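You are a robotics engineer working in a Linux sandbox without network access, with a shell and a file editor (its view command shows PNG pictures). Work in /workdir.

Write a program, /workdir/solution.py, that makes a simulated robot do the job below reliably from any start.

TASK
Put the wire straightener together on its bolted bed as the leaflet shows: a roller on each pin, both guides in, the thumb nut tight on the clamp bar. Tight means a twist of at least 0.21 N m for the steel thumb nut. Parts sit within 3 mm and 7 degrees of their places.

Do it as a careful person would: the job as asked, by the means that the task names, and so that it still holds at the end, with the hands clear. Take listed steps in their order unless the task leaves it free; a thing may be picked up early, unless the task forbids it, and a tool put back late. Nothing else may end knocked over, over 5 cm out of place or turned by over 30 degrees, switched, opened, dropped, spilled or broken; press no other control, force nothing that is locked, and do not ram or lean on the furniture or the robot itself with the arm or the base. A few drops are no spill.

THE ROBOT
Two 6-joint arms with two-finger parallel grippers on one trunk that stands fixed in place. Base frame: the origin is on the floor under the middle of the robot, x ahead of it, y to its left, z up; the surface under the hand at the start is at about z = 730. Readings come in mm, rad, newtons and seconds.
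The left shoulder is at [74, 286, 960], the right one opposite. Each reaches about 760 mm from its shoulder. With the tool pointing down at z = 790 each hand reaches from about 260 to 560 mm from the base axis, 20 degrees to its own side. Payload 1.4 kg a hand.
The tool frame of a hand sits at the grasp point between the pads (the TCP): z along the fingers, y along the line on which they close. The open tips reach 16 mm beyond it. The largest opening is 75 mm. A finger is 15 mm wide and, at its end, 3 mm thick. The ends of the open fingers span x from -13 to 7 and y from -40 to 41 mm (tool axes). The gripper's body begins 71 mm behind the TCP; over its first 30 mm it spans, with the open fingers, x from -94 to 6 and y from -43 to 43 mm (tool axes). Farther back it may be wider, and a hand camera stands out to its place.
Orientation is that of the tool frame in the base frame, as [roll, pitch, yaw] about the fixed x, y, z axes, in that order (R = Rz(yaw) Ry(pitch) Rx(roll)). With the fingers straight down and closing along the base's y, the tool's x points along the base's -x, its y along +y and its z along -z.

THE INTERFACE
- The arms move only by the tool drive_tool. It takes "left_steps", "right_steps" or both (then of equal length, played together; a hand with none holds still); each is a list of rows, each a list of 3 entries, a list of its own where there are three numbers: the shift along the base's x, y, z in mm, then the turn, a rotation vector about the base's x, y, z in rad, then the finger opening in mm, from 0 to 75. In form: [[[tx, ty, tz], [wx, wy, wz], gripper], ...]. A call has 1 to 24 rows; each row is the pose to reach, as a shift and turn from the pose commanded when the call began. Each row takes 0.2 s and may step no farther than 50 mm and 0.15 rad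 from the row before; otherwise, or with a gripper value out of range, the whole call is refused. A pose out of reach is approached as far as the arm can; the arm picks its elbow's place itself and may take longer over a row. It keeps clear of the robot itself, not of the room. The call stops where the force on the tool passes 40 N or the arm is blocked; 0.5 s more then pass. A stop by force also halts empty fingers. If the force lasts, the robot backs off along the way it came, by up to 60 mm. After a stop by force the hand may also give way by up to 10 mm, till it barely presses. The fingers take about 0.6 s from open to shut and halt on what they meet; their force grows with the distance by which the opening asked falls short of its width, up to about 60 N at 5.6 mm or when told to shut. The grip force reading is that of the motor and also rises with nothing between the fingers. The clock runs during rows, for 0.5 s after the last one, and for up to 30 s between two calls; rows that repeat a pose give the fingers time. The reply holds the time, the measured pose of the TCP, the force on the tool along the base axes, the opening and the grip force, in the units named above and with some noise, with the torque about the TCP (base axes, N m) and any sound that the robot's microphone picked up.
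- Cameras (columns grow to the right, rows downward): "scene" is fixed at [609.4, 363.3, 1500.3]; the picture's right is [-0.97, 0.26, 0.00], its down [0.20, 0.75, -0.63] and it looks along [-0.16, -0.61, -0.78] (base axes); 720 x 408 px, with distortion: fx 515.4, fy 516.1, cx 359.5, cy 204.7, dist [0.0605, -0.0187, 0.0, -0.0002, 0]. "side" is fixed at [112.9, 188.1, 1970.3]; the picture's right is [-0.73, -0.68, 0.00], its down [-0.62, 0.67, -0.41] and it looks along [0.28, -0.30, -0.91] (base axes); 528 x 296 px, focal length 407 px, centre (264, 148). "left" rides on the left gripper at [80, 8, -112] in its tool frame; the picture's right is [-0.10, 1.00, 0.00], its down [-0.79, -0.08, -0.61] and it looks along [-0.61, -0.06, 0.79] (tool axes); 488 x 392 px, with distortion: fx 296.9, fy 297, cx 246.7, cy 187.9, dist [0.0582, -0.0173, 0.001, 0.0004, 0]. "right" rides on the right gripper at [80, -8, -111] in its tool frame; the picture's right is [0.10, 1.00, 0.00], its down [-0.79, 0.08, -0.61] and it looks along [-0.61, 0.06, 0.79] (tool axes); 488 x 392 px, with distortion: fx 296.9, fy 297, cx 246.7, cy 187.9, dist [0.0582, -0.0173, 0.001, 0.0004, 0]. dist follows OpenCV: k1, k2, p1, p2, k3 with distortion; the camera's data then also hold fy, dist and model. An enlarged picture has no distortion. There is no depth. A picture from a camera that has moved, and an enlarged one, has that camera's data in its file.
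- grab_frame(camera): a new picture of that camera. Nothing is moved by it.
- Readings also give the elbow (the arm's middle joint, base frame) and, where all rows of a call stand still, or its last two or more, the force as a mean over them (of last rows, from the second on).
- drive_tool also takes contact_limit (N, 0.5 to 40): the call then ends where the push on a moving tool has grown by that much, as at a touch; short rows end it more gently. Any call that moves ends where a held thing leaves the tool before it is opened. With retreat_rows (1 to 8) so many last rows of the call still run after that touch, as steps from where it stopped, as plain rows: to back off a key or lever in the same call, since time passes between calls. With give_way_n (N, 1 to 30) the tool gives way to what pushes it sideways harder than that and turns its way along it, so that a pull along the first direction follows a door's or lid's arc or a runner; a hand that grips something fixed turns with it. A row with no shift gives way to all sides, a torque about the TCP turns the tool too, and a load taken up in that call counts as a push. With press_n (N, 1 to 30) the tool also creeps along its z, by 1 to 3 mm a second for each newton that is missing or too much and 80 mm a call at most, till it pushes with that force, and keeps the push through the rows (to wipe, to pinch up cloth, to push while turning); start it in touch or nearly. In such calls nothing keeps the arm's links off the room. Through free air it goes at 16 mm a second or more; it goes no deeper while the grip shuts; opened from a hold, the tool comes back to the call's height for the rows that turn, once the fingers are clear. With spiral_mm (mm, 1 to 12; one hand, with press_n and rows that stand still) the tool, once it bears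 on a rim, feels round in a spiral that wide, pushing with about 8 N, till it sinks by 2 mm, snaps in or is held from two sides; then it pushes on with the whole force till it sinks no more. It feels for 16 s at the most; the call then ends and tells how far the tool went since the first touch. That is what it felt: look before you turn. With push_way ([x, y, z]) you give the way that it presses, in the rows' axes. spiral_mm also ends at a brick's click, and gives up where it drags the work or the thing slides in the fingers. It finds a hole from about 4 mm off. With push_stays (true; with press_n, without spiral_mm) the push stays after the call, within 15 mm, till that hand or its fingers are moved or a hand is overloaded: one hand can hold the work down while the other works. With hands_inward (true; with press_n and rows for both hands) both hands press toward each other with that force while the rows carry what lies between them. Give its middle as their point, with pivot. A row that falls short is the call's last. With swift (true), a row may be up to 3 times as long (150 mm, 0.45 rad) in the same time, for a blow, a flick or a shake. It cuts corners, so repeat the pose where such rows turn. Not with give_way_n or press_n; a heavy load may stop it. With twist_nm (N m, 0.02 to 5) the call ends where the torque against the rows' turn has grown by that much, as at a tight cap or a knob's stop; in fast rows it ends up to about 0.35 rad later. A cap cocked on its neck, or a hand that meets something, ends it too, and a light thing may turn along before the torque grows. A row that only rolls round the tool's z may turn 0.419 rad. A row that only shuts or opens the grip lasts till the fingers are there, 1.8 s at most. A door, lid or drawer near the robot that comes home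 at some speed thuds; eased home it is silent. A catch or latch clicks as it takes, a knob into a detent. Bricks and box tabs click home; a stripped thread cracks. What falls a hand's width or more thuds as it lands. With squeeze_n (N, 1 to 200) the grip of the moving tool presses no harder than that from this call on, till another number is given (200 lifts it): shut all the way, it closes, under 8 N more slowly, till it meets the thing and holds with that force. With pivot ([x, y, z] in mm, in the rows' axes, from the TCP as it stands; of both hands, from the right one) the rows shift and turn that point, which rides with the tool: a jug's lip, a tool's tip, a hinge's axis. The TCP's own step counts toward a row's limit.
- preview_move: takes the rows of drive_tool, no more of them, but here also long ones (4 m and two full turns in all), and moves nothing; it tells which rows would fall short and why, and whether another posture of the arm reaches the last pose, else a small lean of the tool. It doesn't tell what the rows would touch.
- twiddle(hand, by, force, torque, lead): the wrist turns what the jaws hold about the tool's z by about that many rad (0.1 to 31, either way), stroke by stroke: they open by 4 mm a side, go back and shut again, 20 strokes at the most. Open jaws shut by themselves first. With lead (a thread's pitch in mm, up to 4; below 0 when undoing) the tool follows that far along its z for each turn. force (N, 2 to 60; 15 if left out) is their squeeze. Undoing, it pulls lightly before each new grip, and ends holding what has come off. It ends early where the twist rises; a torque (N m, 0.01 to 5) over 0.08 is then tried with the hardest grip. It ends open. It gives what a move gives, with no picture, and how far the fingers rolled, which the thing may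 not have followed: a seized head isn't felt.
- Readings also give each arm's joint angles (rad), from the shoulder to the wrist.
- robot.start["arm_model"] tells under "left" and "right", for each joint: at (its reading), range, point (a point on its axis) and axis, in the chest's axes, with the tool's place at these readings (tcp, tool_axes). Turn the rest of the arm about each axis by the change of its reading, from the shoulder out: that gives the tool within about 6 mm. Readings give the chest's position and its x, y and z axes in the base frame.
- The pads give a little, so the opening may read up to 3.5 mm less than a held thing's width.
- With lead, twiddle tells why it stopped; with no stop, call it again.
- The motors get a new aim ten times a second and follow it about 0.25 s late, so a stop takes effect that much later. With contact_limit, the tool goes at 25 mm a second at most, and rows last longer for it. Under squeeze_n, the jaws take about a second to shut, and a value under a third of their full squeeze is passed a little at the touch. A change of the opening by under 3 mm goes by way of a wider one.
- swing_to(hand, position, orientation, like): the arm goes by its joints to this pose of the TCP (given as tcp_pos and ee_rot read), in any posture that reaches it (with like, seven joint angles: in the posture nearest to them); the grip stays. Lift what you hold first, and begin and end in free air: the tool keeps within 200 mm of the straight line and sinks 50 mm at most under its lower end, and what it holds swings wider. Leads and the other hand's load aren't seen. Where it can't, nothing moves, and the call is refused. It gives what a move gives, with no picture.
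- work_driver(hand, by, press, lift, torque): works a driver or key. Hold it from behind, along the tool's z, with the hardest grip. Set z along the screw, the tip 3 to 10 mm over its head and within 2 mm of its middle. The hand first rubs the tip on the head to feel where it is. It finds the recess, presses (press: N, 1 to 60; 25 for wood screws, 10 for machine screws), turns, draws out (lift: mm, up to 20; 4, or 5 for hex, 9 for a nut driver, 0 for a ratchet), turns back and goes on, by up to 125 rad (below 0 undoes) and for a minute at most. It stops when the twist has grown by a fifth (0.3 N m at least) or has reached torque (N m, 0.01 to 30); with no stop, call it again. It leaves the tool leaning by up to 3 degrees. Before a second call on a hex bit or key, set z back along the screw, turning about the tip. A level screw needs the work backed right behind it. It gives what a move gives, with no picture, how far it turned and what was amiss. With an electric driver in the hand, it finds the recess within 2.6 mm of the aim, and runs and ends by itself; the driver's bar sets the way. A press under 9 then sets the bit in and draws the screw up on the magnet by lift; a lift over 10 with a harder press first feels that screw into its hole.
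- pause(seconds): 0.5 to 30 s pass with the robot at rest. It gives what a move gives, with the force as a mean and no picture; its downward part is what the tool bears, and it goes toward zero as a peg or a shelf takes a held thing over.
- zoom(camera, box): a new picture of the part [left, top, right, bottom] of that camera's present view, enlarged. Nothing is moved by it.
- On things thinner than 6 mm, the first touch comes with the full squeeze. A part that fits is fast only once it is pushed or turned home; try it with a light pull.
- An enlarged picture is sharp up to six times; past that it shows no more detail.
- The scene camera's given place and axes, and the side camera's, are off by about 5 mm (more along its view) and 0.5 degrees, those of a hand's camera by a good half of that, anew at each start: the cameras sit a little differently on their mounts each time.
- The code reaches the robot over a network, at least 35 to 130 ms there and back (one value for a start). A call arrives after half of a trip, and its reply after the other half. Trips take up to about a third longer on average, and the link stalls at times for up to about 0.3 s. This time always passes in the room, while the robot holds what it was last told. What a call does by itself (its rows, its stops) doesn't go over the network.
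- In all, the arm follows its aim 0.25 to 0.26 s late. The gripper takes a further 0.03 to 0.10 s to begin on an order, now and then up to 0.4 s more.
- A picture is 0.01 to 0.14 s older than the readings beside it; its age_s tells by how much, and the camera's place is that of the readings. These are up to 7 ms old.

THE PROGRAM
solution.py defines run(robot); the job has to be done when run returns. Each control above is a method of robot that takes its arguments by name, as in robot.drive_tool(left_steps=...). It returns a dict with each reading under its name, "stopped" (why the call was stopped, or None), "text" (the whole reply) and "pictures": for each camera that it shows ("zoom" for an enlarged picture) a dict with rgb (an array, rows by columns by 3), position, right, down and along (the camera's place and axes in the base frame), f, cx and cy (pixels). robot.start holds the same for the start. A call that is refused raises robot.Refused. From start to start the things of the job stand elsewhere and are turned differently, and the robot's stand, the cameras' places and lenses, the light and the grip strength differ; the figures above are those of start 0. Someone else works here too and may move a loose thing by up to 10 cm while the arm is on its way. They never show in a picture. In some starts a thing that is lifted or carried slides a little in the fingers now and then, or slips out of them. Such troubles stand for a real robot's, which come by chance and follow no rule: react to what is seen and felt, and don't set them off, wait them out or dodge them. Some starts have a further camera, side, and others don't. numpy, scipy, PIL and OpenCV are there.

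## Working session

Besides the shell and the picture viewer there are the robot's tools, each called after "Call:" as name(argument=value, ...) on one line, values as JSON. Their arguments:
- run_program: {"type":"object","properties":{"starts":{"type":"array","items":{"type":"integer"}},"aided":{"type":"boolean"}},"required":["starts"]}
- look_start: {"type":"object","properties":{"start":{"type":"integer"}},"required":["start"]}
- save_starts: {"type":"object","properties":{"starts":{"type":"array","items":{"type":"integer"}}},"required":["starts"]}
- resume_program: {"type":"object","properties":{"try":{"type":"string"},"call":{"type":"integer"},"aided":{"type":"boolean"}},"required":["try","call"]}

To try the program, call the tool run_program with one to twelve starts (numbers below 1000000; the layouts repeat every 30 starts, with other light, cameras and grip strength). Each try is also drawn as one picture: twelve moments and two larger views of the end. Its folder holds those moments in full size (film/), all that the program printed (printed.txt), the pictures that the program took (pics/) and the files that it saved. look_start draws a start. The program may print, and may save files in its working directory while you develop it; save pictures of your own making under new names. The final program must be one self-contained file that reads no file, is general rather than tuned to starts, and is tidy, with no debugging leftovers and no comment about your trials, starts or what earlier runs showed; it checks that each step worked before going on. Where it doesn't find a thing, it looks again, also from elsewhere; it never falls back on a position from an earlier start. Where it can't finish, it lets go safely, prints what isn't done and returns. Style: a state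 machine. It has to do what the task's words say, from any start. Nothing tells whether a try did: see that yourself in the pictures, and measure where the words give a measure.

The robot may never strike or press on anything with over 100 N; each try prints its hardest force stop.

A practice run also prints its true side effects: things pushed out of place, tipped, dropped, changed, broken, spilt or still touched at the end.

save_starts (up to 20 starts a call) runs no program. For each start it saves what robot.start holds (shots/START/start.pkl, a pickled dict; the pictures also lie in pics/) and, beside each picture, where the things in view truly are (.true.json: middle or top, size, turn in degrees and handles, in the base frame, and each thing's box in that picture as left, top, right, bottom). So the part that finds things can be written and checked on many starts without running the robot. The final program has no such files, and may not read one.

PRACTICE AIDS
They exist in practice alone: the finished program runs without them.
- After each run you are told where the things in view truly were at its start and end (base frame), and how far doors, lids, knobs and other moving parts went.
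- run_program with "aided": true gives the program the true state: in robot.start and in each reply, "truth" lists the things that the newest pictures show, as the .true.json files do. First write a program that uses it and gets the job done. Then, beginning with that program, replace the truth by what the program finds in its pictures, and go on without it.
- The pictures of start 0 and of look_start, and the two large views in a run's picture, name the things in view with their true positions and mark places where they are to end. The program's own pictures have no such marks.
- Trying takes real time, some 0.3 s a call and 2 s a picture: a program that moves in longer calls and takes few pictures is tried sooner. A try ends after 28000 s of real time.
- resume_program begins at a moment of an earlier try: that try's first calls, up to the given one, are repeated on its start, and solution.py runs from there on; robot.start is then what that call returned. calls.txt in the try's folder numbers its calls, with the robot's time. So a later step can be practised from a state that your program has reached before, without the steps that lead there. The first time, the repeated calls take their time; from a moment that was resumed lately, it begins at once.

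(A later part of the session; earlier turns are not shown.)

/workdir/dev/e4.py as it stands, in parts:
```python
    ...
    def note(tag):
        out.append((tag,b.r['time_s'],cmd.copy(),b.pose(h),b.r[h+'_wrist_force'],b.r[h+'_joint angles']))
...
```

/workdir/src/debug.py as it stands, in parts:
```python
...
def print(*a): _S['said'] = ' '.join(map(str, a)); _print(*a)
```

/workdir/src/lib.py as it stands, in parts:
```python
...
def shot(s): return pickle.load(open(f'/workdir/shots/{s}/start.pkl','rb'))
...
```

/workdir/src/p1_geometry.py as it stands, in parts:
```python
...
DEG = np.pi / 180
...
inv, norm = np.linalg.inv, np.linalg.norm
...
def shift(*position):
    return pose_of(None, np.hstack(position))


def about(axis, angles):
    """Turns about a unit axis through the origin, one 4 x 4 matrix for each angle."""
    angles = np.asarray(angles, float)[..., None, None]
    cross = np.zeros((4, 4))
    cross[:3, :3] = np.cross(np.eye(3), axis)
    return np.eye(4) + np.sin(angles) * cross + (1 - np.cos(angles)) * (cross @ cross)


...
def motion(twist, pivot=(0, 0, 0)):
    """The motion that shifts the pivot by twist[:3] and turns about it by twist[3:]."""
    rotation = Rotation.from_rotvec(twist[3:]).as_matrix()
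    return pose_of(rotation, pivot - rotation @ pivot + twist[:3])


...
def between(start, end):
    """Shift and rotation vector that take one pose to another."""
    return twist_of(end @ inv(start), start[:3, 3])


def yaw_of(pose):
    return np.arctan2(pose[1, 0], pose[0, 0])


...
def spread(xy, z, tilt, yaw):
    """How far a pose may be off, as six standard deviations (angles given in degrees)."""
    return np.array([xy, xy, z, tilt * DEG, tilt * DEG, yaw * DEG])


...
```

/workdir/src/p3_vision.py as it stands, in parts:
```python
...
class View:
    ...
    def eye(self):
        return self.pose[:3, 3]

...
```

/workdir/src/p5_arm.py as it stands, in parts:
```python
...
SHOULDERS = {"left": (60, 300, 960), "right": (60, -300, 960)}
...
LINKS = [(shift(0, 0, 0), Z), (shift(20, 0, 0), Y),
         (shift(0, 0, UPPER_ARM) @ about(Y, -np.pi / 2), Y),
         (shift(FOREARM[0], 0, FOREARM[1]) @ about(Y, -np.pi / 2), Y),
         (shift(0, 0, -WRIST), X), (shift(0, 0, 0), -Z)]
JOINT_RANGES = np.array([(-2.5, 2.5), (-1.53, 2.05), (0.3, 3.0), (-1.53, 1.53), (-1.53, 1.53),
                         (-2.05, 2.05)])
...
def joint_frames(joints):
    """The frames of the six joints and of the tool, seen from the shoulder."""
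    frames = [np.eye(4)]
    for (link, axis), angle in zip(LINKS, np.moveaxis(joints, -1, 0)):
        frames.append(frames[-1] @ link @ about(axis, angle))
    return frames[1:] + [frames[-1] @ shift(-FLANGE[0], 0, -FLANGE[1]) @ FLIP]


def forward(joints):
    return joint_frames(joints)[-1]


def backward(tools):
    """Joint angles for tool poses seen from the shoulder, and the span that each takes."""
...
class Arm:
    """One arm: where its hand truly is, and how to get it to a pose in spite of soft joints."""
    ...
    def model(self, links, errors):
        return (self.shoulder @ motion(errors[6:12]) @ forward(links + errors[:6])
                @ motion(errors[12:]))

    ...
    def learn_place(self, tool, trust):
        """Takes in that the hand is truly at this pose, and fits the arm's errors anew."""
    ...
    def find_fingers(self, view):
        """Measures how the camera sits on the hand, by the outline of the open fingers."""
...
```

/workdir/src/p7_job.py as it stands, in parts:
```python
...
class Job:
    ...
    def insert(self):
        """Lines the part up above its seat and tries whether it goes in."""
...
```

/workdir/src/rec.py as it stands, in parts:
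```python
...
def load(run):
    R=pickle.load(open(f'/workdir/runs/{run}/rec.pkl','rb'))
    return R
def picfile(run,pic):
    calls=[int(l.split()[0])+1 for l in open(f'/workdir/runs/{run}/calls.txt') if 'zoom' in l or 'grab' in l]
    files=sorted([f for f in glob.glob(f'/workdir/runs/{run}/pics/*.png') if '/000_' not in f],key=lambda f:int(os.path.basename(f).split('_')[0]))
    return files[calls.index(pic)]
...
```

View /tmp/a.png

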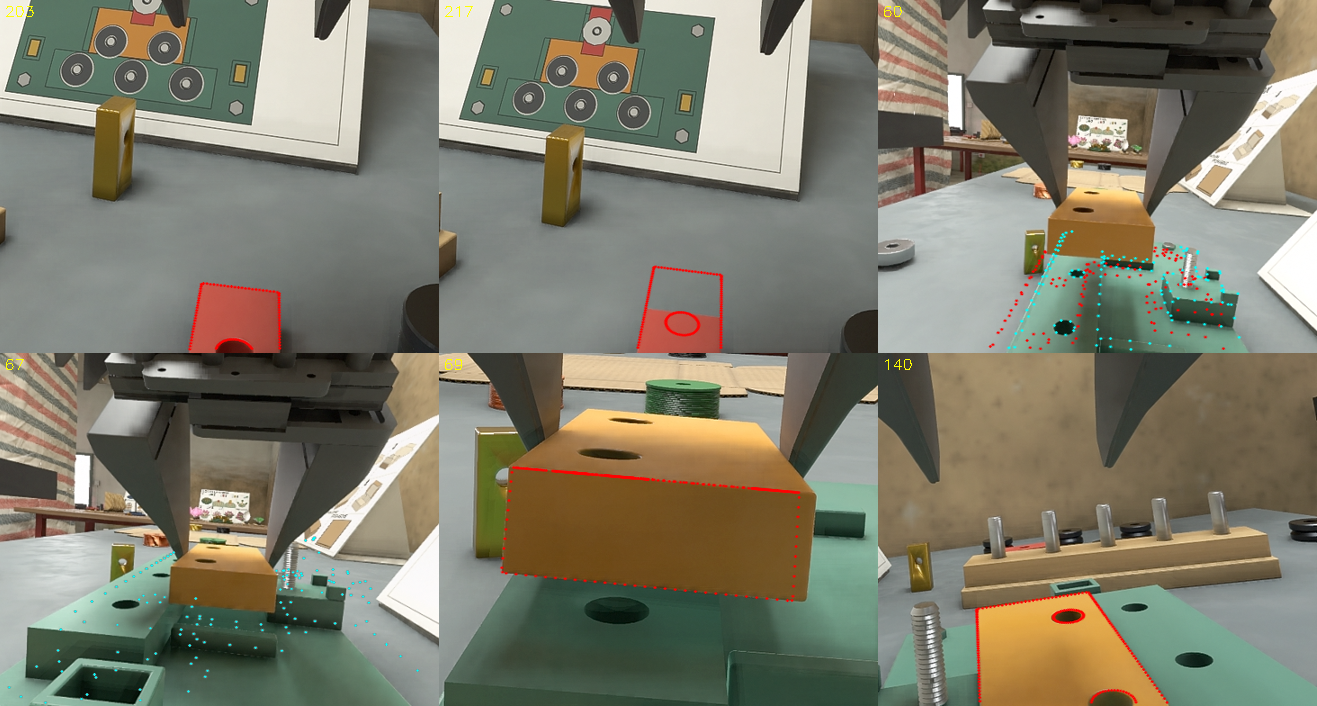

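```bash
cd /workdir; cat src/lib.py; cat dev/plan.py | head -60; ls runs/019_start7 runs/019_start7/pics | head -20; head -c 1500 runs/019_start7/calls.txt
```

```text
"""dev only: load all source parts into one namespace"""
import glob,pickle,json,time,sys,os
for _f in sorted(glob.glob('/workdir/src/p[0-9]*.py')): exec(compile(open(_f).read(),_f,'exec'))
np.set_printoptions(precision=2,suppress=True,linewidth=170)
def mosaic(ims,cols,out='/tmp/a.png',W=None):
    if W: ims=[cv2.resize(i,(W,int(i.shape[0]*W/i.shape[1])),interpolation=cv2.INTER_AREA if W<i.shape[1] else cv2.INTER_CUBIC) for i in ims]
    h=max(i.shape[0] for i in ims);w=max(i.shape[1] for i in ims)
    rows=(len(ims)+cols-1)//cols;M=np.zeros((rows*h,cols*w,3),'u1')
    for k,i in enumerate(ims): M[k//cols*h:k//cols*h+i.shape[0],k%cols*w:k%cols*w+i.shape[1]]=i
    cv2.imwrite(out,M)
def draw(view,items,k=1,flip=False,gamma=1,text=None):
    im=(255*(view.rgb[:,:,::-1]/255.)**gamma).astype('u1');im=cv2.resize(im,None,fx=k,fy=k,interpolation=cv2.INTER_CUBIC).copy()
    for j,(shape,pose) in enumerate(items):
        for p in view.outline(shape,pose)[1]:cv2.circle(im,tuple((((p+.5)*k-.5)*16).astype(int)),10,[(0,0,255),(255,255,0),(0,255,255),(255,0,255)][j%4],-1,cv2.LINE_AA,4)
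    if flip:im=im[::-1,::-1].copy()
    if text is not None:cv2.putText(im,str(text),(4,16),0,.5,(0,0,0),3);cv2.putText(im,str(text),(4,16),0,.5,(0,255,255),1)
    return im
def shot(s): return pickle.load(open(f'/workdir/shots/{s}/start.pkl','rb'))
def truth(s): return json.load(open(f'/workdir/shots/{s}/pics/000_scene.true.json'))['things']
SHOTS=list(range(20))+list(range(30,50))
def readpose(r,h): return pose_of(Rotation.from_euler('xyz',r[h+'_ee_rot']).as_matrix(),r[h+'_tcp_pos'])
def plot(series,cols=3,size=(420,300),out='/tmp/a.png'):
    ims=[]
    for title,groups in series:
        im=np.full((size[1],size[0],3),255,'u1');al=np.vstack([np.c_[x,y] for x,y in groups]);lo,hi=al.min(0),al.max(0)+1e-9
        P=lambda p:(int(10+(p[0]-lo[0])/(hi[0]-lo[0])*(size[0]-20)),int(size[1]-10-(p[1]-lo[1])/(hi[1]-lo[1])*(size[1]-30)))
        cv2.line(im,P((lo[0],0)),P((hi[0],0)),(200,200,200));cv2.line(im,P((0,lo[1])),P((0,hi[1])),(200,200,200))
        for g,(x,y) in enumerate(groups):
            for p in zip(x,y):cv2.circle(im,P(p),2,[(200,0,0),(0,0,220),(0,150,0),(0,140,200),(180,0,180),(0,0,0)][g%6],-1)
        cv2.putText(im,f'{title} x {lo[0]:.2f}..{hi[0]:.2f} y {lo[1]:.2f}..{hi[1]:.2f}',(4,14),0,.45,(0,0,0),1);ims.append(im)
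    mosaic(ims,cols,out)
import sys;sys.path.insert(0,'/workdir/src')
from lib import *
B=pickle.load(open('/workdir/dev/beds.pkl','rb'))
NM={'slide block':BLOCK,'grooved roller':ROLLER,'wire guide':GUIDE,'clamp bar':BAR,'steel thumb nut':NUT,'pin rack':RACK,'axle pin':PIN}
class R:pass
def world(s):
    M=(B[s]+B[s+30])/2;base=inv(shift(M[:2,3],730)@about(Z,yaw_of(M)));r=R();r.start=shot(s);r.Refused=KeyError
    job=Job(r);job.room=Room(-317,-429,base)
    for a in job.arms:a.shoulder=base@a.shoulder
    job.loose=[Thing(NM[t['name']],base@shift(t['centre'])@about(Z,t['yaw']*DEG)) for t in truth(s) if t['name'] in NM]
    job.tight=True
    return job
tilt=lambda T:round(np.arctan2(-T[2,0],-T[2,2])/DEG)
def play(job,only=None):
    out=[]
    while job.next_seat:
        seat=job.next_seat
        if only and seat.kind not in only:
            t=next(t for t in job.loose if t.kind is seat.kind);job.loose.remove(t);seat.thing=t;t.pose=seat.pose;continue
        t0=time.time()
        try:job.choose()
        except Setback as e:out.append(f'FAIL {seat.kind.name}');t=next(t for t in job.loose if t.kind is seat.kind);job.loose.remove(t);seat.thing=t;t.pose=seat.pose;continue
        p=job.plan;n=seat.kind.name.split()[-1][:3]
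        if p.seat is seat:
            out.append(f'{n}:{p.arm.side[0]}{tilt(p.thing.pose@p.grip)}>{tilt(p.goal@p.grip)}/{p.cost:.0f}');job.loose.remove(p.thing);seat.thing=p.thing;p.thing.pose=seat.pose
        else:
            out.append(f'[{n} {p.arm.side[0]} w{p.width:.0f} {tilt(p.thing.pose@p.grip)}>{tilt(p.goal@p.grip)} {p.thing.at[0]:.0f},{p.thing.at[1]:.0f}->{p.goal[0,3]:.0f},{p.goal[1,3]:.0f}{"" if upright(p.seat.pose) else "~"} /{p.cost:.0f} {time.time()-t0:.0f}s]');p.thing.pose=p.seat.pose
    return out
if __name__=='__main__':
  for s in map(int,sys.argv[1].split(',')):
    job=world(s);print(s,*play(job,(BLOCK,BAR,NUT,GUIDE)),end=' ')
    seat=job.seats[2];job.plan=Plan();keep=job.seats;job.seats=keep[:3];arm,g,lo,hi=job.widest_sweep(seat);print('sweep',arm.side[0],tilt(g),round((hi-lo)/DEG),flush=True)
runs/019_start7:
calls.txt
film
film.png
log.txt
pics
printed.txt
rec.pkl
solution.py

runs/019_start7/pics:
000_left.json
000_left.png
000_right.json
000_right.png
000_scene.json
000_scene.png
000_side.json
000_side.png
001_scene.json
1 0.1 s grab_frame
2 0.6 s zoom
3 4.0 s drive_tool
4 6.0 s drive_tool
5 6.0 s grab_frame
6 7.7 s zoom
7 7.8 s zoom
8 7.9 s zoom
9 8.2 s zoom
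10 8.4 s zoom
11 8.5 s zoom
12 8.6 s zoom
13 25.0 s drive_tool
14 25.1 s grab_frame
15 28.3 s drive_tool
16 28.4 s grab_frame
17 33.0 s drive_tool
18 33.1 s grab_frame
19 36.5 s drive_tool
20 36.6 s grab_frame
21 40.1 s drive_tool
22 40.2 s grab_frame
23 43.4 s drive_tool
24 43.4 s zoom
25 45.5 s drive_tool
26 45.6 s zoom
27 46.8 s drive_tool
28 48.2 s drive_tool
29 50.1 s drive_tool
30 51.8 s drive_tool
31 54.6 s drive_tool
32 54.7 s zoom
33 56.8 s drive_tool
34 58.8 s drive_tool
35 59.9 s drive_tool
36 61.1 s drive_tool
37 62.9 s drive_tool
38 66.7 s drive_tool
39 70.3 s drive_tool
40 70.3 s grab_frame
41 73.5 s drive_tool
42 73.6 s grab_frame
43 78.2 s drive_tool
44 78.3 s grab_frame
45 81.7 s drive_tool
46 81.8 s grab_frame
47 85.3 s drive_tool
48 85.4 s grab_frame
49 89.2 s drive_tool
50 89.3 s zoom
51 91.4 s drive_tool
52 91.5 s zoom
53 92.8 s drive_tool
54 94.1 s drive_tool
55 95.3 s drive_tool
56 96.5 s drive_tool
57 98.2 s drive_tool
58 102.4 s drive_tool
59 102.5 s grab_frame
60 103.0 s zoom
61 105.3 s drive_tool
62 105.4 s grab_frame
63 108.9 s drive_tool
64 112.3 s drive_tool
65 114.3 s drive_tool
66 114.3 s grab_frame
67 116.8 s drive_tool
68 116.9 s zoom
69 118.9 s drive_tool
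70 123.5 s drive_tool
71 123.6 s zoom
72 125.7 s drive_tool
73 127.7 s drive_tool
74 129.1 s drive_tool
75 130.2 s drive_tool
76 132.0 s drive_tool
77
```

```bash
cd /workdir; cat > dev/cal7.py <<'E'
import sys;sys.path.insert(0,'/workdir/src')
from rec import *
run=sys.argv[1];s=int(run.split('start')[1]);R=load(run)
class Rb:pass
r=Rb();r.start=shot(s)
B=pickle.load(open('/workdir/dev/beds.pkl','rb'));M=(B[s]+B[s+30])/2;base=inv(shift(M[:2,3],730)@about(Z,yaw_of(M)))
print('bed',M[:3,3],yaw_of(M)/DEG)
arms={k:Arm(r,k) for k in SHOULDERS}
for a in arms.values():a.find_fingers(a.lens);a.shoulder=base@a.shoulder;print(a.side,'mount',between(a.read_mount,a.mount)*np.r_[1,1,1,57,57,57])
for q in R:
    if q['shape']!='BED' or 'before' not in q or q['support']<.5:continue
    side=picfile(run,q['pic']).split('_')[-1][:-4]
    if side not in arms or (len(sys.argv)>2 and side!=sys.argv[2]):continue
    a=arms[side];v=q['view']
    a.note(inv(shift(SHOULDERS[side]))@v['read_pose']@inv(a.read_mount));a.slack=0
    tool=v['pose']@inv(a.mount);a.local=np.eye(4);pred=a.tool;raw=a.model(a.links,np.zeros(18))
    a.learn_place(tool,1)
    k=np.r_[1,1,1,57.3,57.3,57.3]
    print(q['pic'],side[0],'J',np.round(a.joints/DEG),'span %.0f'%backward(forward(a.joints))[1],'raw',np.round(between(raw,tool)*k,1),'pred',np.round(between(pred,tool)*k,1),'left',np.round(between(a.model(a.links,a.errors),tool)*k,1),'E',np.round(a.errors[:6]/DEG,1),np.round(a.errors[6:9]))
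E
python3 dev/cal7.py 019_start7 right; python3 dev/cal7.py 019_start7 left | head -14
```

```text
bed [571.79 -21.82 732.39] 0.3722589292741494
left mount [-0.99  1.39  1.47 -0.25 -0.06  0.16]
right mount [ 1.88  5.46  0.07  0.07 -0.08 -0.06]
41 r J [28. 25. 97. 28. -0.  0.] span 386 raw [-1.3  7.1 13.4  1.3 -5.2  1.3] pred [-1.3  7.1 13.4  1.3 -5.2  1.3] left [-0.6 -0.2 -0.7  0.2  0.2 -0. ] E [ 1.3 -2.4  2.  -4.7 -1.3 -0.8] [-7. -3. -0.]
43 r J [ 19.  51.  61.  53.  17. -39.] span 473 raw [ 1.1  6.4  7.2  0.7 -5.9  1.8] pred [-3.2 -2.3 -5.6  0.3 -0.2  0.1] left [-0.3  0.2 -0.6  0.  -0.2  0.1] E [ 1.  -0.2 -0.7 -4.4 -0.9 -1.1] [-18.  -7.   0.]
45 r J [ 36.  53.  58.  55. -16.  42.] span 478 raw [-2.6  9.5  6.9  2.2 -4.5  1.7] pred [ 1.  -1.1 -1.5  0.3  0.3 -0. ] left [ 0.3 -0.5 -0.8  0.1  0.   0. ] E [ 0.6 -0.2 -0.5 -4.7 -0.6 -1.4] [-20.  -5.   0.]
47 r J [18. 63. 36. 77. 20. -4.] span 506 raw [-5.3  3.7  0.   0.8 -5.9  2. ] pred [-5.5 -0.3 -1.6 -0.1 -0.2  0.1] left [-3.   0.4 -0.7 -0.1 -0.1  0.1] E [ 0.4  0.4 -1.9 -3.9 -0.7 -1.6] [-24.  -4.  -1.]
49 r J [ 36.  23. 119.  -3. -15.  -3.] span 314 raw [-14.3  -0.4   4.9   0.3  -2.9   1.2] pred [-10.7 -10.8 -11.5  -1.3   1.9   0.2] left [-5.2 -5.3 -8.3 -1.   1.7  0.1] E [-0.  -1.6  2.2 -5.9 -0.6 -2.1] [-18.   3.   0.]
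60 r J [ 18.  71.  34.  64.  40. -64.] span 508 raw [-9.5  1.7  3.6  0.5 -6.3  1.5] pred [-11.   -4.2  -3.1  -0.3   0.1   0. ] left [-4.5 -1.  -1.4 -0.1 -0.1 -0. ] E [ 0.3 -0.  -0.2 -4.9 -0.8 -1.6] [-23.  -5.   0.]
63 r J [ 18.  73.  36.  59.  42. -64.] span 506 raw [-8.7  3.   4.4  0.6 -6.4  1.5] pred [-3.5  0.4 -0.4 -0.1 -0.1  0. ] left [-1.2  0.4 -0.3 -0.1 -0.1  0. ] E [ 0.4  0.1 -0.4 -5.  -0.8 -1.4] [-24.  -7.   1.]
bed [571.79 -21.82 732.39] 0.3722589292741494
left mount [-0.99  1.39  1.47 -0.25 -0.06  0.16]
right mount [ 1.88  5.46  0.07  0.07 -0.08 -0.06]
15 l J [-33.  31.  87.  31.  -1.  -0.] span 413 raw [ 3.4  6.8 -4.7  1.7  1.4 -3.4] pred [ 3.4  6.8 -4.7  1.7  1.4 -3.4] left [ 0.1  0.1  0.   0.   0.  -0.2] E [ 0.6  0.9 -0.9  2.1 -1.3  3.6] [5. 0. 0.]
17 l J [-41.  53.  55.  52.  18. -43.] span 483 raw [ 2.9  8.4 -5.1  2.1  2.9 -3.3] pred [ 1.5 -0.6  0.1  0.1  0.5 -0.2] left [ 0.2 -0.3 -0.1  0.   0.1 -0. ] E [ 1.   0.4 -0.1  1.8 -1.7  4.2] [ 6. -3.  0.]
19 l J [-25.  52.  58.  50. -15.  37.] span 479 raw [ 1.9  3.1 -4.6  0.2  1.3 -3.4] pred [-1.7 -2.5 -0.8 -0.1  0.3 -0.1] left [-0.9 -0.9 -0.5 -0.1  0.1 -0.1] E [ 0.7  0.3  0.2  1.9 -1.6  3.8] [ 8. -2.  0.]
21 l J [-43.  62.  36.  70.  20.  -9.] span 507 raw [ 4.2  8.  -3.   1.8  3.5 -3.2] pred [ 0.1  0.4  0.4 -0.1  0.2  0.1] left [ 0.   0.2  0.2 -0.1  0.1  0. ] E [ 0.9  0.2  0.2  2.  -1.6  4. ] [ 7. -3.  0.]
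23 l J [-24.  22. 118. -10. -15.  -9.] span 316 raw [ 1.6  2.7 -7.4  2.2  0.6 -3.2] pred [-1.  -1.9 -0.3  0.1  0.1 -0.3] left [-0.6 -1.4  0.   0.1  0.1 -0.2] E [ 0.8  0.   0.4  2.  -1.7  4. ] [ 8. -4.  0.]
107 l J [-24.  70.  34.  52. -38.  54.] span 509 raw [ 3.2  6.1 -3.8 -0.2 -0.1 -2.5] pred [-0.9  3.1 -1.1  0.2 -0.1  0.2] left [-0.5  1.4 -0.4  0.1 -0.   0.1] E [ 1.   0.4  0.   2.  -1.6  4.1] [ 6. -4.  0.]
110 l J [-24.  73.  37.  47. -39.  54.] span 506 raw [ 1.7  4.  -5.2 -0.2  0.2 -2.7] pred [-1.7 -0.8 -1.9  0.2  0.2 -0. ] left [-1.1 -0.5 -1.4  0.1  0.1  0. ] E [ 0.9  0.5 -0.1  2.  -1.5  4. ] [ 6. -3.  1.]
114 l J [-24.  74.  37.  44. -41.  54.] span 505 raw [ 4.   6.8 -3.  -0.3  0.1 -2.2] pred [ 1.   2.2  0.8 -0.   0.1  0.4] left [0.7 1.6 0.7 0.  0.1 0.3] E [ 1.   0.5 -0.1  2.1 -1.5  4. ] [ 6. -4.  1.]
118 l J [-23.  72.  38.  46. -40.  54.] span 505 raw [ 1.7  3.8 -5.3 -0.1  0.1 -2.6] pred [-1.5 -1.2 -1.6  0.1  0.1 -0. ] left [-0.9 -0.5 -1.1  0.1  0.1  0. ] E [ 0.8  0.6 -0.2  2.  -1.4  3.9] [ 6. -3.  1.]
122 l J [-24.  73.  40.  41. -41.  54.] span 503 raw [ 4.4  6.5 -3.  -0.2 -0.1 -2.3] pred [ 1.7  2.   1.3 -0.   0.   0.3] left [ 1.4  1.6  1.1 -0.   0.   0.3] E [ 0.9  0.5 -0.1  2.1 -1.5  3.9] [ 6. -3.  1.]
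127 l J [-20.  62.  57.  27. -53.  49.] span 480 raw [ 3.   3.3 -5.7 -0.1 -0.5 -2. ] pred [-0.9 -1.2 -1.9  0.2  0.2 -0. ] left [-0.7 -0.9 -1.6  0.2  0.2 -0. ] E [ 0.8  0.5 -0.1  2.  -1.4  3.8] [ 7. -3.  1.]
```

```bash
cd /workdir; ls runs/*/rec.pkl | wc -l; ls -d runs/01[2-9]*; cat > dev/sight.py <<'E'
import sys;sys.path.insert(0,'/workdir/src')
from rec import *
B=pickle.load(open('/workdir/dev/beds.pkl','rb'))
class Rb:pass
def sightings(run):
    s=int(run.split('start')[1]);R=load(run);r=Rb();r.start=shot(s)
    M=(B[s%30]+B[s%30+30])/2;base=inv(shift(M[:2,3],730)@about(Z,yaw_of(M)))
    arms={k:Arm(r,k) for k in SHOULDERS};out={k:[] for k in arms}
    for a in arms.values():a.find_fingers(a.lens);a.shoulder=base@a.shoulder
    for q in R:
        if q.get('shape')!='BED' or 'before' not in q or q['support']<.55:continue
        v=q['view'];c=[]
        for side,a in arms.items():
            rd=inv(shift(SHOULDERS[side]))@v['read_pose']@inv(a.read_mount);j,sp=backward(rd)
            c.append((abs(np.array(v['focal'])-a.lens.focal).sum()*0+(0 if (j>JOINT_RANGES[:,0]-.02).all() and (j<JOINT_RANGES[:,1]+.02).all() and sp<517 else 9)+abs(j[4])+.3*abs(j[5]),side,j))
        try: side=picfile(run,q['pic']).split('_')[-1][:-4];j=[x for x in c if x[1]==side][0][2]
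        except Exception: _,side,j=min(c,key=lambda x:x[0])
        out[side].append((q['pic'],j,v['pose']@inv(arms[side].mount)))
    return arms,out
if __name__=='__main__':
    D={}
    for f in sorted(glob.glob('/workdir/runs/*/rec.pkl')):
        run=f.split('/')[-2]
        try:arms,out=sightings(run)
        except Exception as e:print(run,'x',repr(e)[:50]);continue
        D[run]={k:(arms[k].shoulder,out[k]) for k in out};print(run,{k:len(v) for k,v in out.items()},end='; ')
    pickle.dump(D,open('/workdir/dev/sight.pkl','wb'))
E
python3 dev/sight.py
```

```text
26
runs/012_start0
runs/013_start1
runs/013_start11
runs/014_start0
runs/015_start0
runs/015_start1
runs/015_start17
runs/015_start4
runs/016_start0
runs/016_start1
runs/016_start11
runs/016_start12
runs/016_start17
runs/016_start2
runs/016_start3
runs/016_start4
runs/016_start5
runs/017_start0
runs/017_start11
runs/017_start12
runs/017_start17
runs/017_start2
runs/017_start4
runs/017_start5
runs/018_start0
runs/018_start1
runs/018_start7
runs/019_start0
runs/019_start7
011_start0 {'left': 9, 'right': 7}; 011_start1 {'left': 8, 'right': 20}; 013_start1 {'left': 14, 'right': 14}; 013_start11 {'left': 15, 'right': 13}; 015_start0 {'left': 11, 'right': 10}; 015_start1 {'left': 8, 'right': 8}; 015_start17 {'left': 2, 'right': 15}; 015_start4 {'left': 8, 'right': 12}; 016_start0 {'left': 16, 'right': 0}; 016_start1 {'left': 5, 'right': 0}; 016_start11 {'left': 0, 'right': 17}; 016_start12 {'left': 0, 'right': 17}; 016_start17 {'left': 1, 'right': 16}; 016_start2 {'left': 0, 'right': 17}; 016_start3 {'left': 0, 'right': 17}; 016_start4 {'left': 0, 'right': 9}; 016_start5 {'left': 1, 'right': 8}; 017_start0 {'left': 27, 'right': 19}; 017_start11 {'left': 0, 'right': 64}; 017_start12 {'left': 11, 'right': 124};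 017_start17 {'left': 1, 'right': 79}; 017_start2 {'left': 0, 'right': 64}; 017_start4 {'left': 19, 'right': 1}; 017_start5 {'left': 15, 'right': 118}; 019_start0 {'left': 17, 'right': 64}; 019_start7 {'left': 24, 'right': 7}; 
```

```bash
cd /workdir; cat > dev/models.py <<'E'
import sys;sys.path.insert(0,'/workdir/src')
from lib import *
D=pickle.load(open('/workdir/dev/sight.pkl','rb'))
def grav(J):
    F=joint_frames(J);P=[f[...,:3,3] for f in F];g=np.zeros(J.shape)
    ms=[(0.9,(P[1]+P[2])/2,1),(1.3,(P[2]+P[3])/2,2),(0.4,P[4],3),(0.9,P[4]*.55+P[6]*.45,4)]
    for i in range(1,5):
        ax=F[i][...,:3,:3]@LINKS[i][1]
        for m,c,last in ms:
            if i<=last:g[...,i]+=(np.cross(c-P[i],[0,0,-9.81*m])*ax).sum(-1)/1000
    return g
def model(sh,J,e):
    q=J+e[:6]+grav(J)*np.r_[0,e[18:22],0]
    return sh@motion(e[6:12])@forward(q)@motion(e[12:18])
def miss(sh,J,T,e):
    now=model(sh,J,e);return np.c_[now[:,:3,3]-T[:,:3,3],Rotation.from_matrix(now[:,:3,:3]@T[:,:3,:3].transpose(0,2,1)).as_rotvec()]
def solve(sh,J,T,doubt,mean=0):
    f=lambda e:np.r_[(miss(sh,J,T,e)/spread(1,1,.3,.3)).ravel(),(e-mean)/doubt]
    return least_squares(f,np.zeros(22),x_scale=doubt,loss='soft_l1',f_scale=2,max_nfev=30)
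def thin(S):
    K=[]
    for p,j,t in S:
        if all(norm(j-k[1])>8*DEG for k in K):K.append((p,j,t))
    return K
M={'A':np.r_[np.full(6,3.5*DEG),spread(8,2,.1,.6),spread(1,1,.4,.4),np.full(4,1e-6)],
'B':np.r_[np.full(6,3.5*DEG),spread(8,2,.1,.6),spread(1,1,4,4),np.full(4,1e-6)],
'C':np.r_[np.full(6,3.5*DEG),spread(8,2,.1,.6),spread(1,1,.4,.4),np.array([.2,.3,2,2])*DEG],
'D':np.r_[np.full(6,3.5*DEG),spread(8,2,.1,.6),spread(6,6,4,4),np.full(4,1e-6)]}
if __name__=='__main__':
  for run,A in D.items():
    for side,(sh,S) in A.items():
        S=thin(S)
        if len(S)<6:continue
        J=np.array([s[1] for s in S]);T=np.array([s[2] for s in S]);print(run,side[0],len(S),end=' ')
        for n,d in M.items():
            r=solve(sh,J,T,d);m=miss(sh,J,T,r.x);print(f'| {n} {r.cost:.0f} {np.sqrt((m[:,:3]**2).mean()):.1f}',end=' ')
            if n in sys.argv[1]:print(np.round(r.x[:6]/DEG,1),np.round(r.x[6:8]),np.round(r.x[15:18]/DEG,1) if n!='C' else np.round(r.x[18:]/DEG,1),end='')
        print()
E
python3 dev/models.py AB
```

```text
011_start0 l 7 | A 137 3.8 [ 0.2  0.7 -0.6  4.1  0.1 -2. ] [10.  4.] [ 0.2 -0.2  0. ]| B 136 3.8 [ 0.3  0.7 -0.7  4.2  0.2 -2. ] [9. 3.] [ 0.3 -0.2  0.1]| C 135 3.8 | D 135 3.7 
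011_start1 l 7 | A 8 0.7 [ 0.7 -0.1  0.6  0.5 -0.9  1.3] [ -1. -11.] [ 0.1 -0.1 -0. ]| B 8 0.7 [ 0.8 -0.1  0.5  0.5 -0.9  1.7] [ -1. -11.] [ 0.1 -0.1 -0.3]| C 8 0.6 | D 6 0.6 
011_start1 r 12 | A 17 0.8 [-0.2 -0.3  0.8 -0.8  1.2  2.2] [ -4. -14.] [-0.1 -0.1  0. ]| B 17 0.8 [-0.2 -0.3  0.8 -0.8  1.2  1.8] [ -4. -14.] [-0.1 -0.1  0.5]| C 16 0.7 | D 16 0.8 
013_start1 l 14 | A 65 1.9 [ 0.3 -0.3  0.7  0.7 -0.9  1.2] [  2. -10.] [-0.1 -0.3 -0.1]| B 65 1.9 [ 0.3 -0.3  0.6  0.7 -0.9  2.4] [  1. -11.] [-0.1 -0.3 -1.3]| C 64 1.9 | D 62 1.9 
013_start1 r 14 | A 84 2.5 [ 0.2 -0.4  0.8 -0.7  1.4  2.5] [ -1. -17.] [ 0.2  0.  -0.1]| B 84 2.5 [ 0.2 -0.4  0.9 -0.7  1.4  3.4] [ -0. -17.] [ 0.3  0.  -1. ]| C 83 2.5 | D 83 2.4 
013_start11 l 14 | A 79 1.8 [-0.5 -0.5  0.8  0.7  2.5 -2.5] [ 8. -8.] [-0.1  0.5  0. ]| B 78 1.8 [-0.5 -0.5  0.8  0.6  2.5 -2.7] [ 8. -8.] [-0.1  0.6  0.2]| C 77 1.7 | D 76 1.8 
013_start11 r 13 | A 75 1.4 [-0.  -0.7  0.8 -0.3  1.1 -0.4] [ 6. -9.] [-0.4  0.   0.1]| B 74 1.4 [-0.1 -0.7  0.8 -0.3  1.1 -1.1] [ 5. -8.] [-0.5  0.   0.8]| C 73 1.4 | D 74 1.4 
015_start0 l 8 | A 138 3.6 [ 0.3  0.9 -0.9  4.3 -0.  -2. ] [9. 4.] [ 0.2 -0.1  0. ]| B 138 3.6 [ 0.4  0.9 -1.   4.3  0.  -2. ] [9. 3.] [ 0.3 -0.1  0.1]| C 136 3.5 | D 137 3.6 
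015_start0 r 7 | A 19 0.9 [-0.5  0.7 -1.1 -2.2  2.5  4.4] [-17.  -7.] [ 0.2 -0.   0. ]| B 18 0.9 [-0.5  0.7 -1.1 -2.2  2.6  3.8] [-17.  -8.] [ 0.4 -0.   0.8]| C 15 0.8 | D 17 0.9 
015_start1 l 7 | A 7 0.7 [ 0.9  0.   0.3  0.7 -1.2  1.4] [ -0. -11.] [ 0. -0. -0.]| B 7 0.6 [ 0.9  0.   0.3  0.7 -1.2  1.6] [ -1. -11.] [ 0.  -0.  -0.2]| C 6 0.6 | D 7 0.6 
015_start1 r 6 | A 9 0.7 [-0.2 -0.2  0.7 -0.5  1.6  2.2] [ -2. -15.] [ 0.2 -0.1 -0. ]| B 9 0.7 [-0.1 -0.2  0.6 -0.5  1.7  2.5] [ -2. -16.] [ 0.3 -0.1 -0.2]| C 7 0.5 | D 9 0.7 
015_start17 r 8 | A 13 0.8 [-0.7 -0.1  0.6 -0.5  2.5 -1.3] [  2. -13.] [ 0.  0. -0.]| B 13 0.8 [-0.7 -0.1  0.6 -0.5  2.5 -0.9] [  2. -13.] [ 0.   0.  -0.5]| C 10 0.6 | D 13 0.8 
015_start4 l 7 | A 82 1.8 [-0.2  0.1  0.4 -1.9 -0.   1.2] [-0.  8.] [0.1 0.4 0. ]| B 81 1.8 [-0.2  0.   0.5 -2.  -0.   0.9] [0. 8.] [0.  0.5 0.3]| C 79 1.6 | D 81 1.8 
015_start4 r 8 | A 70 1.5 [ 0.4  0.4 -0.3  2.5 -0.8 -1.6] [15.  5.] [-0.  -0.1 -0.2]| B 69 1.5 [ 0.4  0.3 -0.2  2.5 -0.8  0.2] [15.  5.] [-0.1 -0.1 -2. ]| C 66 1.4 | D 66 1.5 
016_start0 l 10 | A 17 0.9 [ 0.4  1.  -0.8  4.  -0.2 -2.1] [9. 5.] [0.1 0.1 0. ]| B 16 0.9 [ 0.4  0.9 -0.8  4.  -0.2 -2.6] [9. 5.] [0.1 0.1 0.5]| C 15 0.8 | D 16 0.9 
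016_start11 r 7 | A 6 0.5 [-0.1 -0.1  0.1  0.2  1.6 -0.4] [  5. -10.] [-0.1  0.   0. ]| B 6 0.5 [-0.2 -0.2  0.1  0.2  1.5 -0.7] [  5. -10.] [-0.1  0.1  0.3]| C 5 0.5 | D 6 0.5 
016_start12 r 7 | A 9 0.7 [ 0.1  0.1  0.1  2.2  0.6 -0.4] [19.  1.] [ 0.1 -0.1 -0. ]| B 9 0.6 [ 0.1  0.1  0.   2.3  0.6 -0.1] [19.  1.] [ 0.1 -0.2 -0.3]| C 8 0.6 | D 9 0.6 
016_start17 r 7 | A 15 1.0 [-0.7  0.2  0.3 -0.5  2.6 -1.3] [  1. -14.] [ 0.1  0.1 -0.1]| B 15 1.0 [-0.7  0.2  0.4 -0.6  2.6 -0.5] [  1. -14.] [ 0.1  0.1 -0.8]| C 9 0.6 | D 15 1.0 
016_start2 r 7 | A 7 0.7 [-0.3 -0.4  0.7  0.3 -0.2 -0.2] [-1. -2.] [ 0.  -0.1  0. ]| B 7 0.7 [-0.2 -0.3  0.7  0.4 -0.1 -0.3] [-1. -2.] [ 0.  -0.2  0.1]| C 6 0.6 | D 7 0.7 
016_start3 r 7 | A 6 0.6 [-0.1 -0.2  0.6  2.4  0.5  0.4] [ 7. -4.] [-0.  0. -0.]| B 6 0.6 [-0.1 -0.2  0.6  2.4  0.5  0.8] [ 7. -3.] [-0.1  0.  -0.4]| C 5 0.5 | D 5 0.6 
016_start4 r 7 | A 10 0.7 [ 0.4  0.2  0.   2.5 -0.6 -1.8] [15.  3.] [ 0.1 -0.  -0.1]| B 9 0.7 [ 0.4  0.1  0.1  2.4 -0.6  0.1] [16.  3.] [ 0.2 -0.  -2. ]| C 8 0.6 | D 8 0.7 
016_start5 r 6 | A 10 0.9 [ 0.7  0.1 -0.1  1.  -2.  -0.9] [-4.  2.] [ 0.1 -0.1  0. ]| B 9 0.9 [ 0.7  0.1 -0.2  1.  -1.9 -1.6] [-4.  1.] [ 0.2 -0.1  0.7]| C 8 0.7 | D 9 0.9 
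017_start0 l 8 | A 138 3.5 [ 0.   1.  -0.9  4.2  0.1 -2.2] [10.  5.] [ 0.2 -0.1  0. ]| B 138 3.5 [ 0.1  1.  -1.   4.3  0.2 -2.1] [9. 4.] [ 0.3 -0.2 -0. ]| C 136 3.5 | D 138 3.5 
017_start0 r 8 | A 24 1.2 [-0.7  0.7 -0.9 -2.2  2.4  4.4] [-17.  -7.] [ 0.1 -0.2  0. ]| B 23 1.2 [-0.6  0.7 -0.9 -2.2  2.4  4. ] [-17.  -7.] [ 0.2 -0.2  0.4]| C 19 1.0 | D 23 1.2 
017_start11 r 8 | A 8 0.6 [-0.1 -0.3  0.5  0.   1.5 -0.4] [ 7. -9.] [-0.2 -0.   0. ]| B 8 0.6 [-0.1 -0.4  0.5  0.   1.4 -0.7] [ 7. -9.] [-0.2 -0.   0.4]| C 6 0.5 | D 7 0.6 
017_start12 l 6 | A 6 0.7 [ 0.7  0.1  0.1 -0.1 -1.8 -0.5] [7. 6.] [-0.1  0.1  0. ]| B 6 0.7 [ 0.7  0.1  0.1 -0.1 -1.9 -0.9] [7. 6.] [-0.1  0.1  0.5]| C 6 0.7 | D 6 0.7 
017_start12 r 13 | A 53 1.8 [ 0.1  0.1 -0.   2.1  0.2 -0.4] [19.  3.] [-0.3 -0.   0.1]| B 52 1.8 [ 0.1  0.1  0.   2.1  0.1 -1.7] [18.  4.] [-0.4 -0.   1.3]| C 51 1.7 | D 49 1.6 
017_start17 r 14 | A 24 0.9 [-0.7 -0.   0.4 -0.5  2.5 -1.3] [  1. -13.] [ 0.   0.1 -0.1]| B 24 0.9 [-0.7 -0.   0.4 -0.5  2.5 -0.7] [  1. -13.] [ 0.   0.1 -0.6]| C 21 0.8 | D 24 0.9 
017_start2 r 8 | A 8 0.7 [-0.2 -0.4  0.8  0.3 -0.2 -0.2] [-2. -2.] [ 0.  -0.1  0. ]| B 7 0.7 [-0.2 -0.4  0.7  0.3 -0.2 -0.4] [-1. -2.] [ 0.  -0.2  0.2]| C 6 0.6 | D 7 0.6 
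017_start4 l 7 | A 13 0.9 [ 0.2  0.4  0.1 -1.6  0.1  1.6] [-2.  5.] [0.3 0.2 0. ]| B 12 0.9 [ 0.2  0.3  0.1 -1.6  0.2  1.3] [-3.  5.] [0.4 0.2 0.4]| C 8 0.7 | D 12 0.9 
017_start5 l 8 | A 27 1.3 [ 0.7 -0.2 -0.2 -3.2 -0.9 -3.7] [-26.   4.] [-0.1  0.2  0.1]| B 27 1.2 [ 0.6 -0.3 -0.1 -3.2 -0.9 -5. ] [-25.   6.] [-0.1  0.3  1.3]| C 26 1.1 | D 24 1.2 
017_start5 r 11 | A 65 1.7 [ 1.1  0.1 -0.   1.3 -2.2 -0.7] [-2. -0.] [ 0.  -0.5  0.1]| B 63 1.7 [ 1.1  0.1 -0.   1.5 -2.2 -2.5] [-1.  1.] [ 0.  -0.7  1.9]| C 61 1.6 | D 62 1.7 
019_start0 l 8 | A 13 0.9 [ 0.4  0.8 -0.8  4.  -0.3 -2.1] [9. 5.] [0.1 0.2 0. ]| B 13 0.9 [ 0.4  0.8 -0.7  4.  -0.3 -2.7] [9. 5.] [0.1 0.3 0.7]| C 12 0.8 | D 12 0.9 
019_start0 r 29 | A 60 1.0 [-0.7  0.5 -0.9 -2.2  2.4  4.4] [-17.  -5.] [-0.1 -0.1  0. ]| B 60 1.0 [-0.7  0.5 -0.9 -2.2  2.4  4. ] [-17.  -5.] [-0.1 -0.1  0.4]| C 52 0.9 | D 59 1.0 
019_start7 l 11 | A 17 0.9 [ 0.8  0.4  0.1  2.  -1.5  3.8] [ 7. -3.] [ 0.1 -0.   0.1]| B 16 0.9 [ 0.8  0.3  0.2  2.1 -1.4  1.9] [ 8. -3.] [ 0.1 -0.   2.1]| C 16 0.8 | D 16 0.8 
019_start7 r 6 | A 85 3.8 [ 0.3 -0.  -0.2 -4.9 -0.8 -1.6] [-23.  -5.] [-0.1  0.2 -0.2]| B 82 3.7 [ 0.2 -0.2  0.2 -5.2 -0.8  2.7] [-23.  -5.] [-0.2  0.3 -4.6]| C 54 2.0 | D 79 3.8 
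```

```bash
cd /workdir; sed -n '/^  3[7-9] /,/^  50 /p' runs/019_start7/log.txt | cut -c1-200; python3 src/rec.py 019_start7 41,47,49 0.9 3
```

```text
  37   62.9   glide l (-77.3 208.4 87.2 yaw -149 lean 37.2) miss [4.0 0.2 1.9 | 0.1 -1.0 0.2] F [ 1.7  0.  -1.9] gap 49.9
  37   62.9 CHOOSE cpu 17
  37   62.9   PLAN slide block right cost 7.3 width 44 pick (-92.1 203.0 26.7 yaw -150 lean 45.0) place (2.9 -14.0 44.7 yaw -90 lean 45.0) seat
  37   62.9 APPROACH cpu 18
  38   66.7   travel l (-293.5 332.0 290.0 yaw 180 lean 0.0) miss [-1.0 1.1 0.9 | 0.4 -0.1 0.4] F [ 0.9 -0.1 -0.6] gap 75.0
  39   70.3   travel r (-111.8 -58.0 158.2 yaw -153 lean 30.0) miss [0.9 0.4 0.9 | 0.1 0.0 -0.2] F [-2.6 -2.2 -0.3] gap 74.9
  40   70.3   camera pic 41 wide True sup 0.70 shown 0.80 [-2.7 -0.1 13.1 | 1.2 -5.2 1.5] sd [0.9 1.3 1.2 | 0.2 0.2 0.2]
  41   73.5   travel r (-42.0 -80.3 127.4 yaw -118 lean 25.0) miss [0.7 -1.0 0.7 | -0.3 -0.2 0.0] F [-5.1 -1.3  0.3] gap 74.9
  42   73.5   camera pic 43 wide True sup 0.70 shown 0.88 [-2.4 -4.1 -6.8 | -0.1 -0.8 0.0] sd [0.8 0.5 0.9 | 0.2 0.2 0.1]
  43   78.2   travel r (-89.8 12.0 127.4 yaw 172 lean 25.0) miss [-0.2 1.1 -1.5 | 0.4 -0.0 0.1] F [-4.  -3.3 -0.6] gap 74.9
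  44   78.2   camera pic 45 wide True sup 0.70 shown 0.97 [-1.5 0.0 -1.5 | 0.5 -0.1 0.2] sd [0.6 1.4 0.8 | 0.2 0.2 0.2]
  45   81.7   travel r (-71.0 -75.6 138.3 yaw -156 lean 21.5) miss [0.2 -1.3 2.2 | -0.3 -0.2 -0.2] F [0.1 0.7 0.9] gap 74.9
  46   81.7   camera pic 47 wide True sup 0.70 shown 0.96 [-5.1 -2.0 -2.4 | -0.2 -0.2 0.1] sd [1.0 0.9 1.3 | 0.2 0.3 0.1]
  47   85.3   travel r (-126.1 -42.6 135.4 yaw -137 lean 49.7) miss [-3.6 -1.4 -5.9 | -0.3 1.0 0.1] F [ 0.6 -0.8 -1. ] gap 74.9
  48   85.3   camera pic 49 wide True sup 0.70 shown 0.93 [-11.1 -9.8 -10.7 | -1.0 1.9 0.3] sd [0.7 1.0 1.0 | 0.1 0.2 0.2]
  49   89.2   travel r (-92.1 203.0 86.2 yaw -150 lean 45.0) miss [1.8 3.6 6.7 | 0.5 -0.6 0.1] F [-1.  -2.9  0. ] gap 51.9
  50   89.2   locate slide block pic 51 score 0.68 [3.6 -4.7 2.9 | -0.2 0.5 -0.4] (-76.4 205.3 10.9 yaw -150 lean 0.6)
```

View /tmp/a.png

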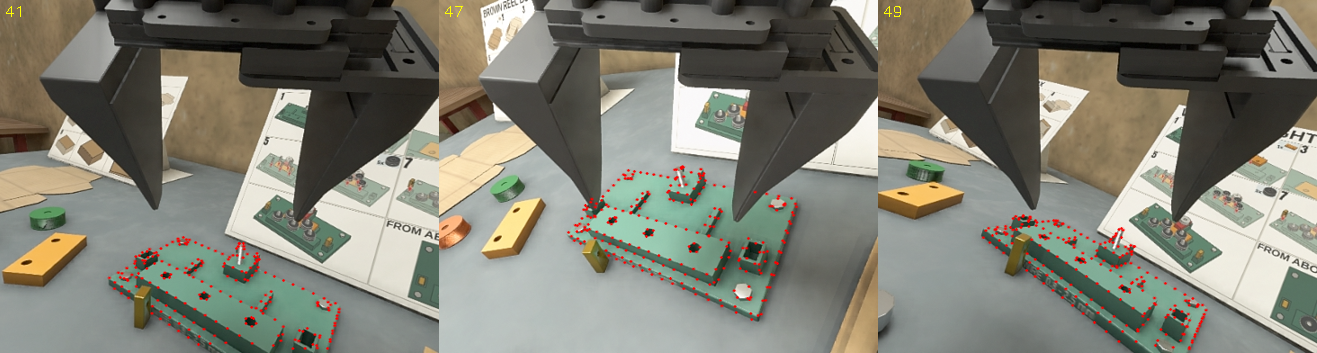

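```bash
cd /workdir; cat > dev/m2.py <<'E'
import sys;sys.path.insert(0,'/workdir/dev')
from models import *
for run,side,ex in (('019_start7','right',[49]),('017_start12','right',[]),('017_start5','right',[]),('019_start0','right',[])):
    sh,S=D[run][side];S=thin(S) if not ex else S
    J=np.array([s[1] for s in S]);T=np.array([s[2] for s in S]);k=np.array([s[0] not in ex for s in S])
    r=solve(sh,J[k],T[k],M['A']);print(run,r.cost,np.round(r.x[:6]/DEG,1),np.round(r.x[6:9]))
    for (p,j,t) in S[:16]:
        q=backward(inv(sh@motion(r.x[6:12]))@t@inv(motion(r.x[12:18])))[0]-r.x[:6]
        m=miss(sh,j[None],t[None],r.x)[0]
        if abs(m[:3]).max()>1.8 or ex:print('  ',p,np.round(j/DEG),'dq',np.round((q-j)/DEG,1),np.round(m*np.r_[1,1,1,57,57,57],1))
E
python3 dev/m2.py
```

```text
019_start7 22.731316892575833 [ 0.8  1.5 -3.5 -3.5 -0.9 -1. ] [-26. -11.  -0.]
   41 [28. 25. 97. 28. -0.  0.] dq [-0.2 -0.1  0.3 -0.1  0.1 -0. ] [ 0.3  1.5  0.6 -0.  -0.1  0.1]
   43 [ 19.  51.  61.  53.  17. -39.] dq [ 0.   0.9 -1.8  0.8  0.1  0. ] [-3.  -1.8 -1.2 -0.1  0.1 -0.1]
   45 [ 36.  53.  58.  55. -16.  42.] dq [-0.3  0.6 -1.2  0.6  0.3 -0.2] [-2.2  0.7 -0.3 -0.1 -0.2  0. ]
   47 [18. 63. 36. 77. 20. -4.] dq [ 0.2 -0.8  1.6 -1.   0.   0.1] [ 0.9 -1.4 -0.2 -0.1  0.2 -0. ]
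   49 [ 36.  23. 119.  -3. -15.  -3.] dq [-0.6 -0.6  2.7  0.1  0.5 -0.6] [10.6 12.5 12.1  1.5 -1.9 -0.2]
   60 [ 18.  71.  34.  64.  40. -64.] dq [-0.  -1.4  3.  -1.6 -0.1 -0. ] [1.7 1.1 1.1 0.1 0.  0. ]
   63 [ 18.  73.  36.  59.  42. -64.] dq [ 0.1 -0.8  1.6 -0.9 -0.1  0. ] [ 1.  -0.2  0.   0.1  0.1 -0. ]
017_start12 52.89190292972568 [ 0.1  0.1 -0.   2.1  0.2 -0.4] [19.  3.  0.]
   12 [ 31.  20. 105.  25.   0.   0.] dq [ 0.1 -0.  -0.5  0.8 -0.3  0.3] [ 0.1  0.2 -1.9  0.2 -0.2  0.3]
   347 [35. 54. 65. 42. -2.  5.] dq [-0.3  0.2 -0.1  0.  -0.1 -0. ] [-1.7  2.1  0.8  0.1  0.   0.3]
   475 [ 38.  32.  92.  34. -15.  46.] dq [ 0.9 -0.2 -0.2  0.2 -0.3  0.9] [ 2.9 -6.1 -2.5 -0.3  0.4 -0. ]
   495 [39. 58. 60. 35. -6. 50.] dq [ 0.8 -0.7  1.1 -0.8 -0.6  0.6] [ 4.  -4.7 -1.4 -0.1  0.6 -0. ]
017_start5 64.94305392724145 [ 1.1  0.1 -0.   1.3 -2.2 -0.7] [-2. -0.  1.]
   12 [30. 24. 99. 27.  0. -0.] dq [ 0.2  0.  -0.8  1.  -0.3  0.5] [ 0.3 -0.8 -2.9  0.1 -0.2  0.4]
   453 [ 34.  44.  74.  40. -10.  45.] dq [ 0.2 -2.5  3.3 -1.9 -0.8 -3.1] [ 4.1  5.4 -5.2  1.2  1.3 -2.7]
019_start0 60.09707958671073 [-0.7  0.5 -0.9 -2.2  2.4  4.4] [-17.  -5.  -0.]
   94 [ 22.  40.  80.  43.  15. -46.] dq [ 0.2  0.  -0.2  0.2 -0.   0. ] [ 0.1 -1.9 -1.1 -0.   0.1 -0.2]
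   100 [ 41.  14. 130.  -9. -18. -10.] dq [-0.4 -0.3  0.4 -0.1  0.6 -0.5] [ 0.3  2.1  0.4  0.1 -0.2 -0.4]
   160 [ 33.  68.  37.  53. -22.  33.] dq [-0.5 -3.1  6.7 -4.3  1.2 -1.1] [ 2.4  3.7  2.2 -0.7 -0.  -1. ]
```

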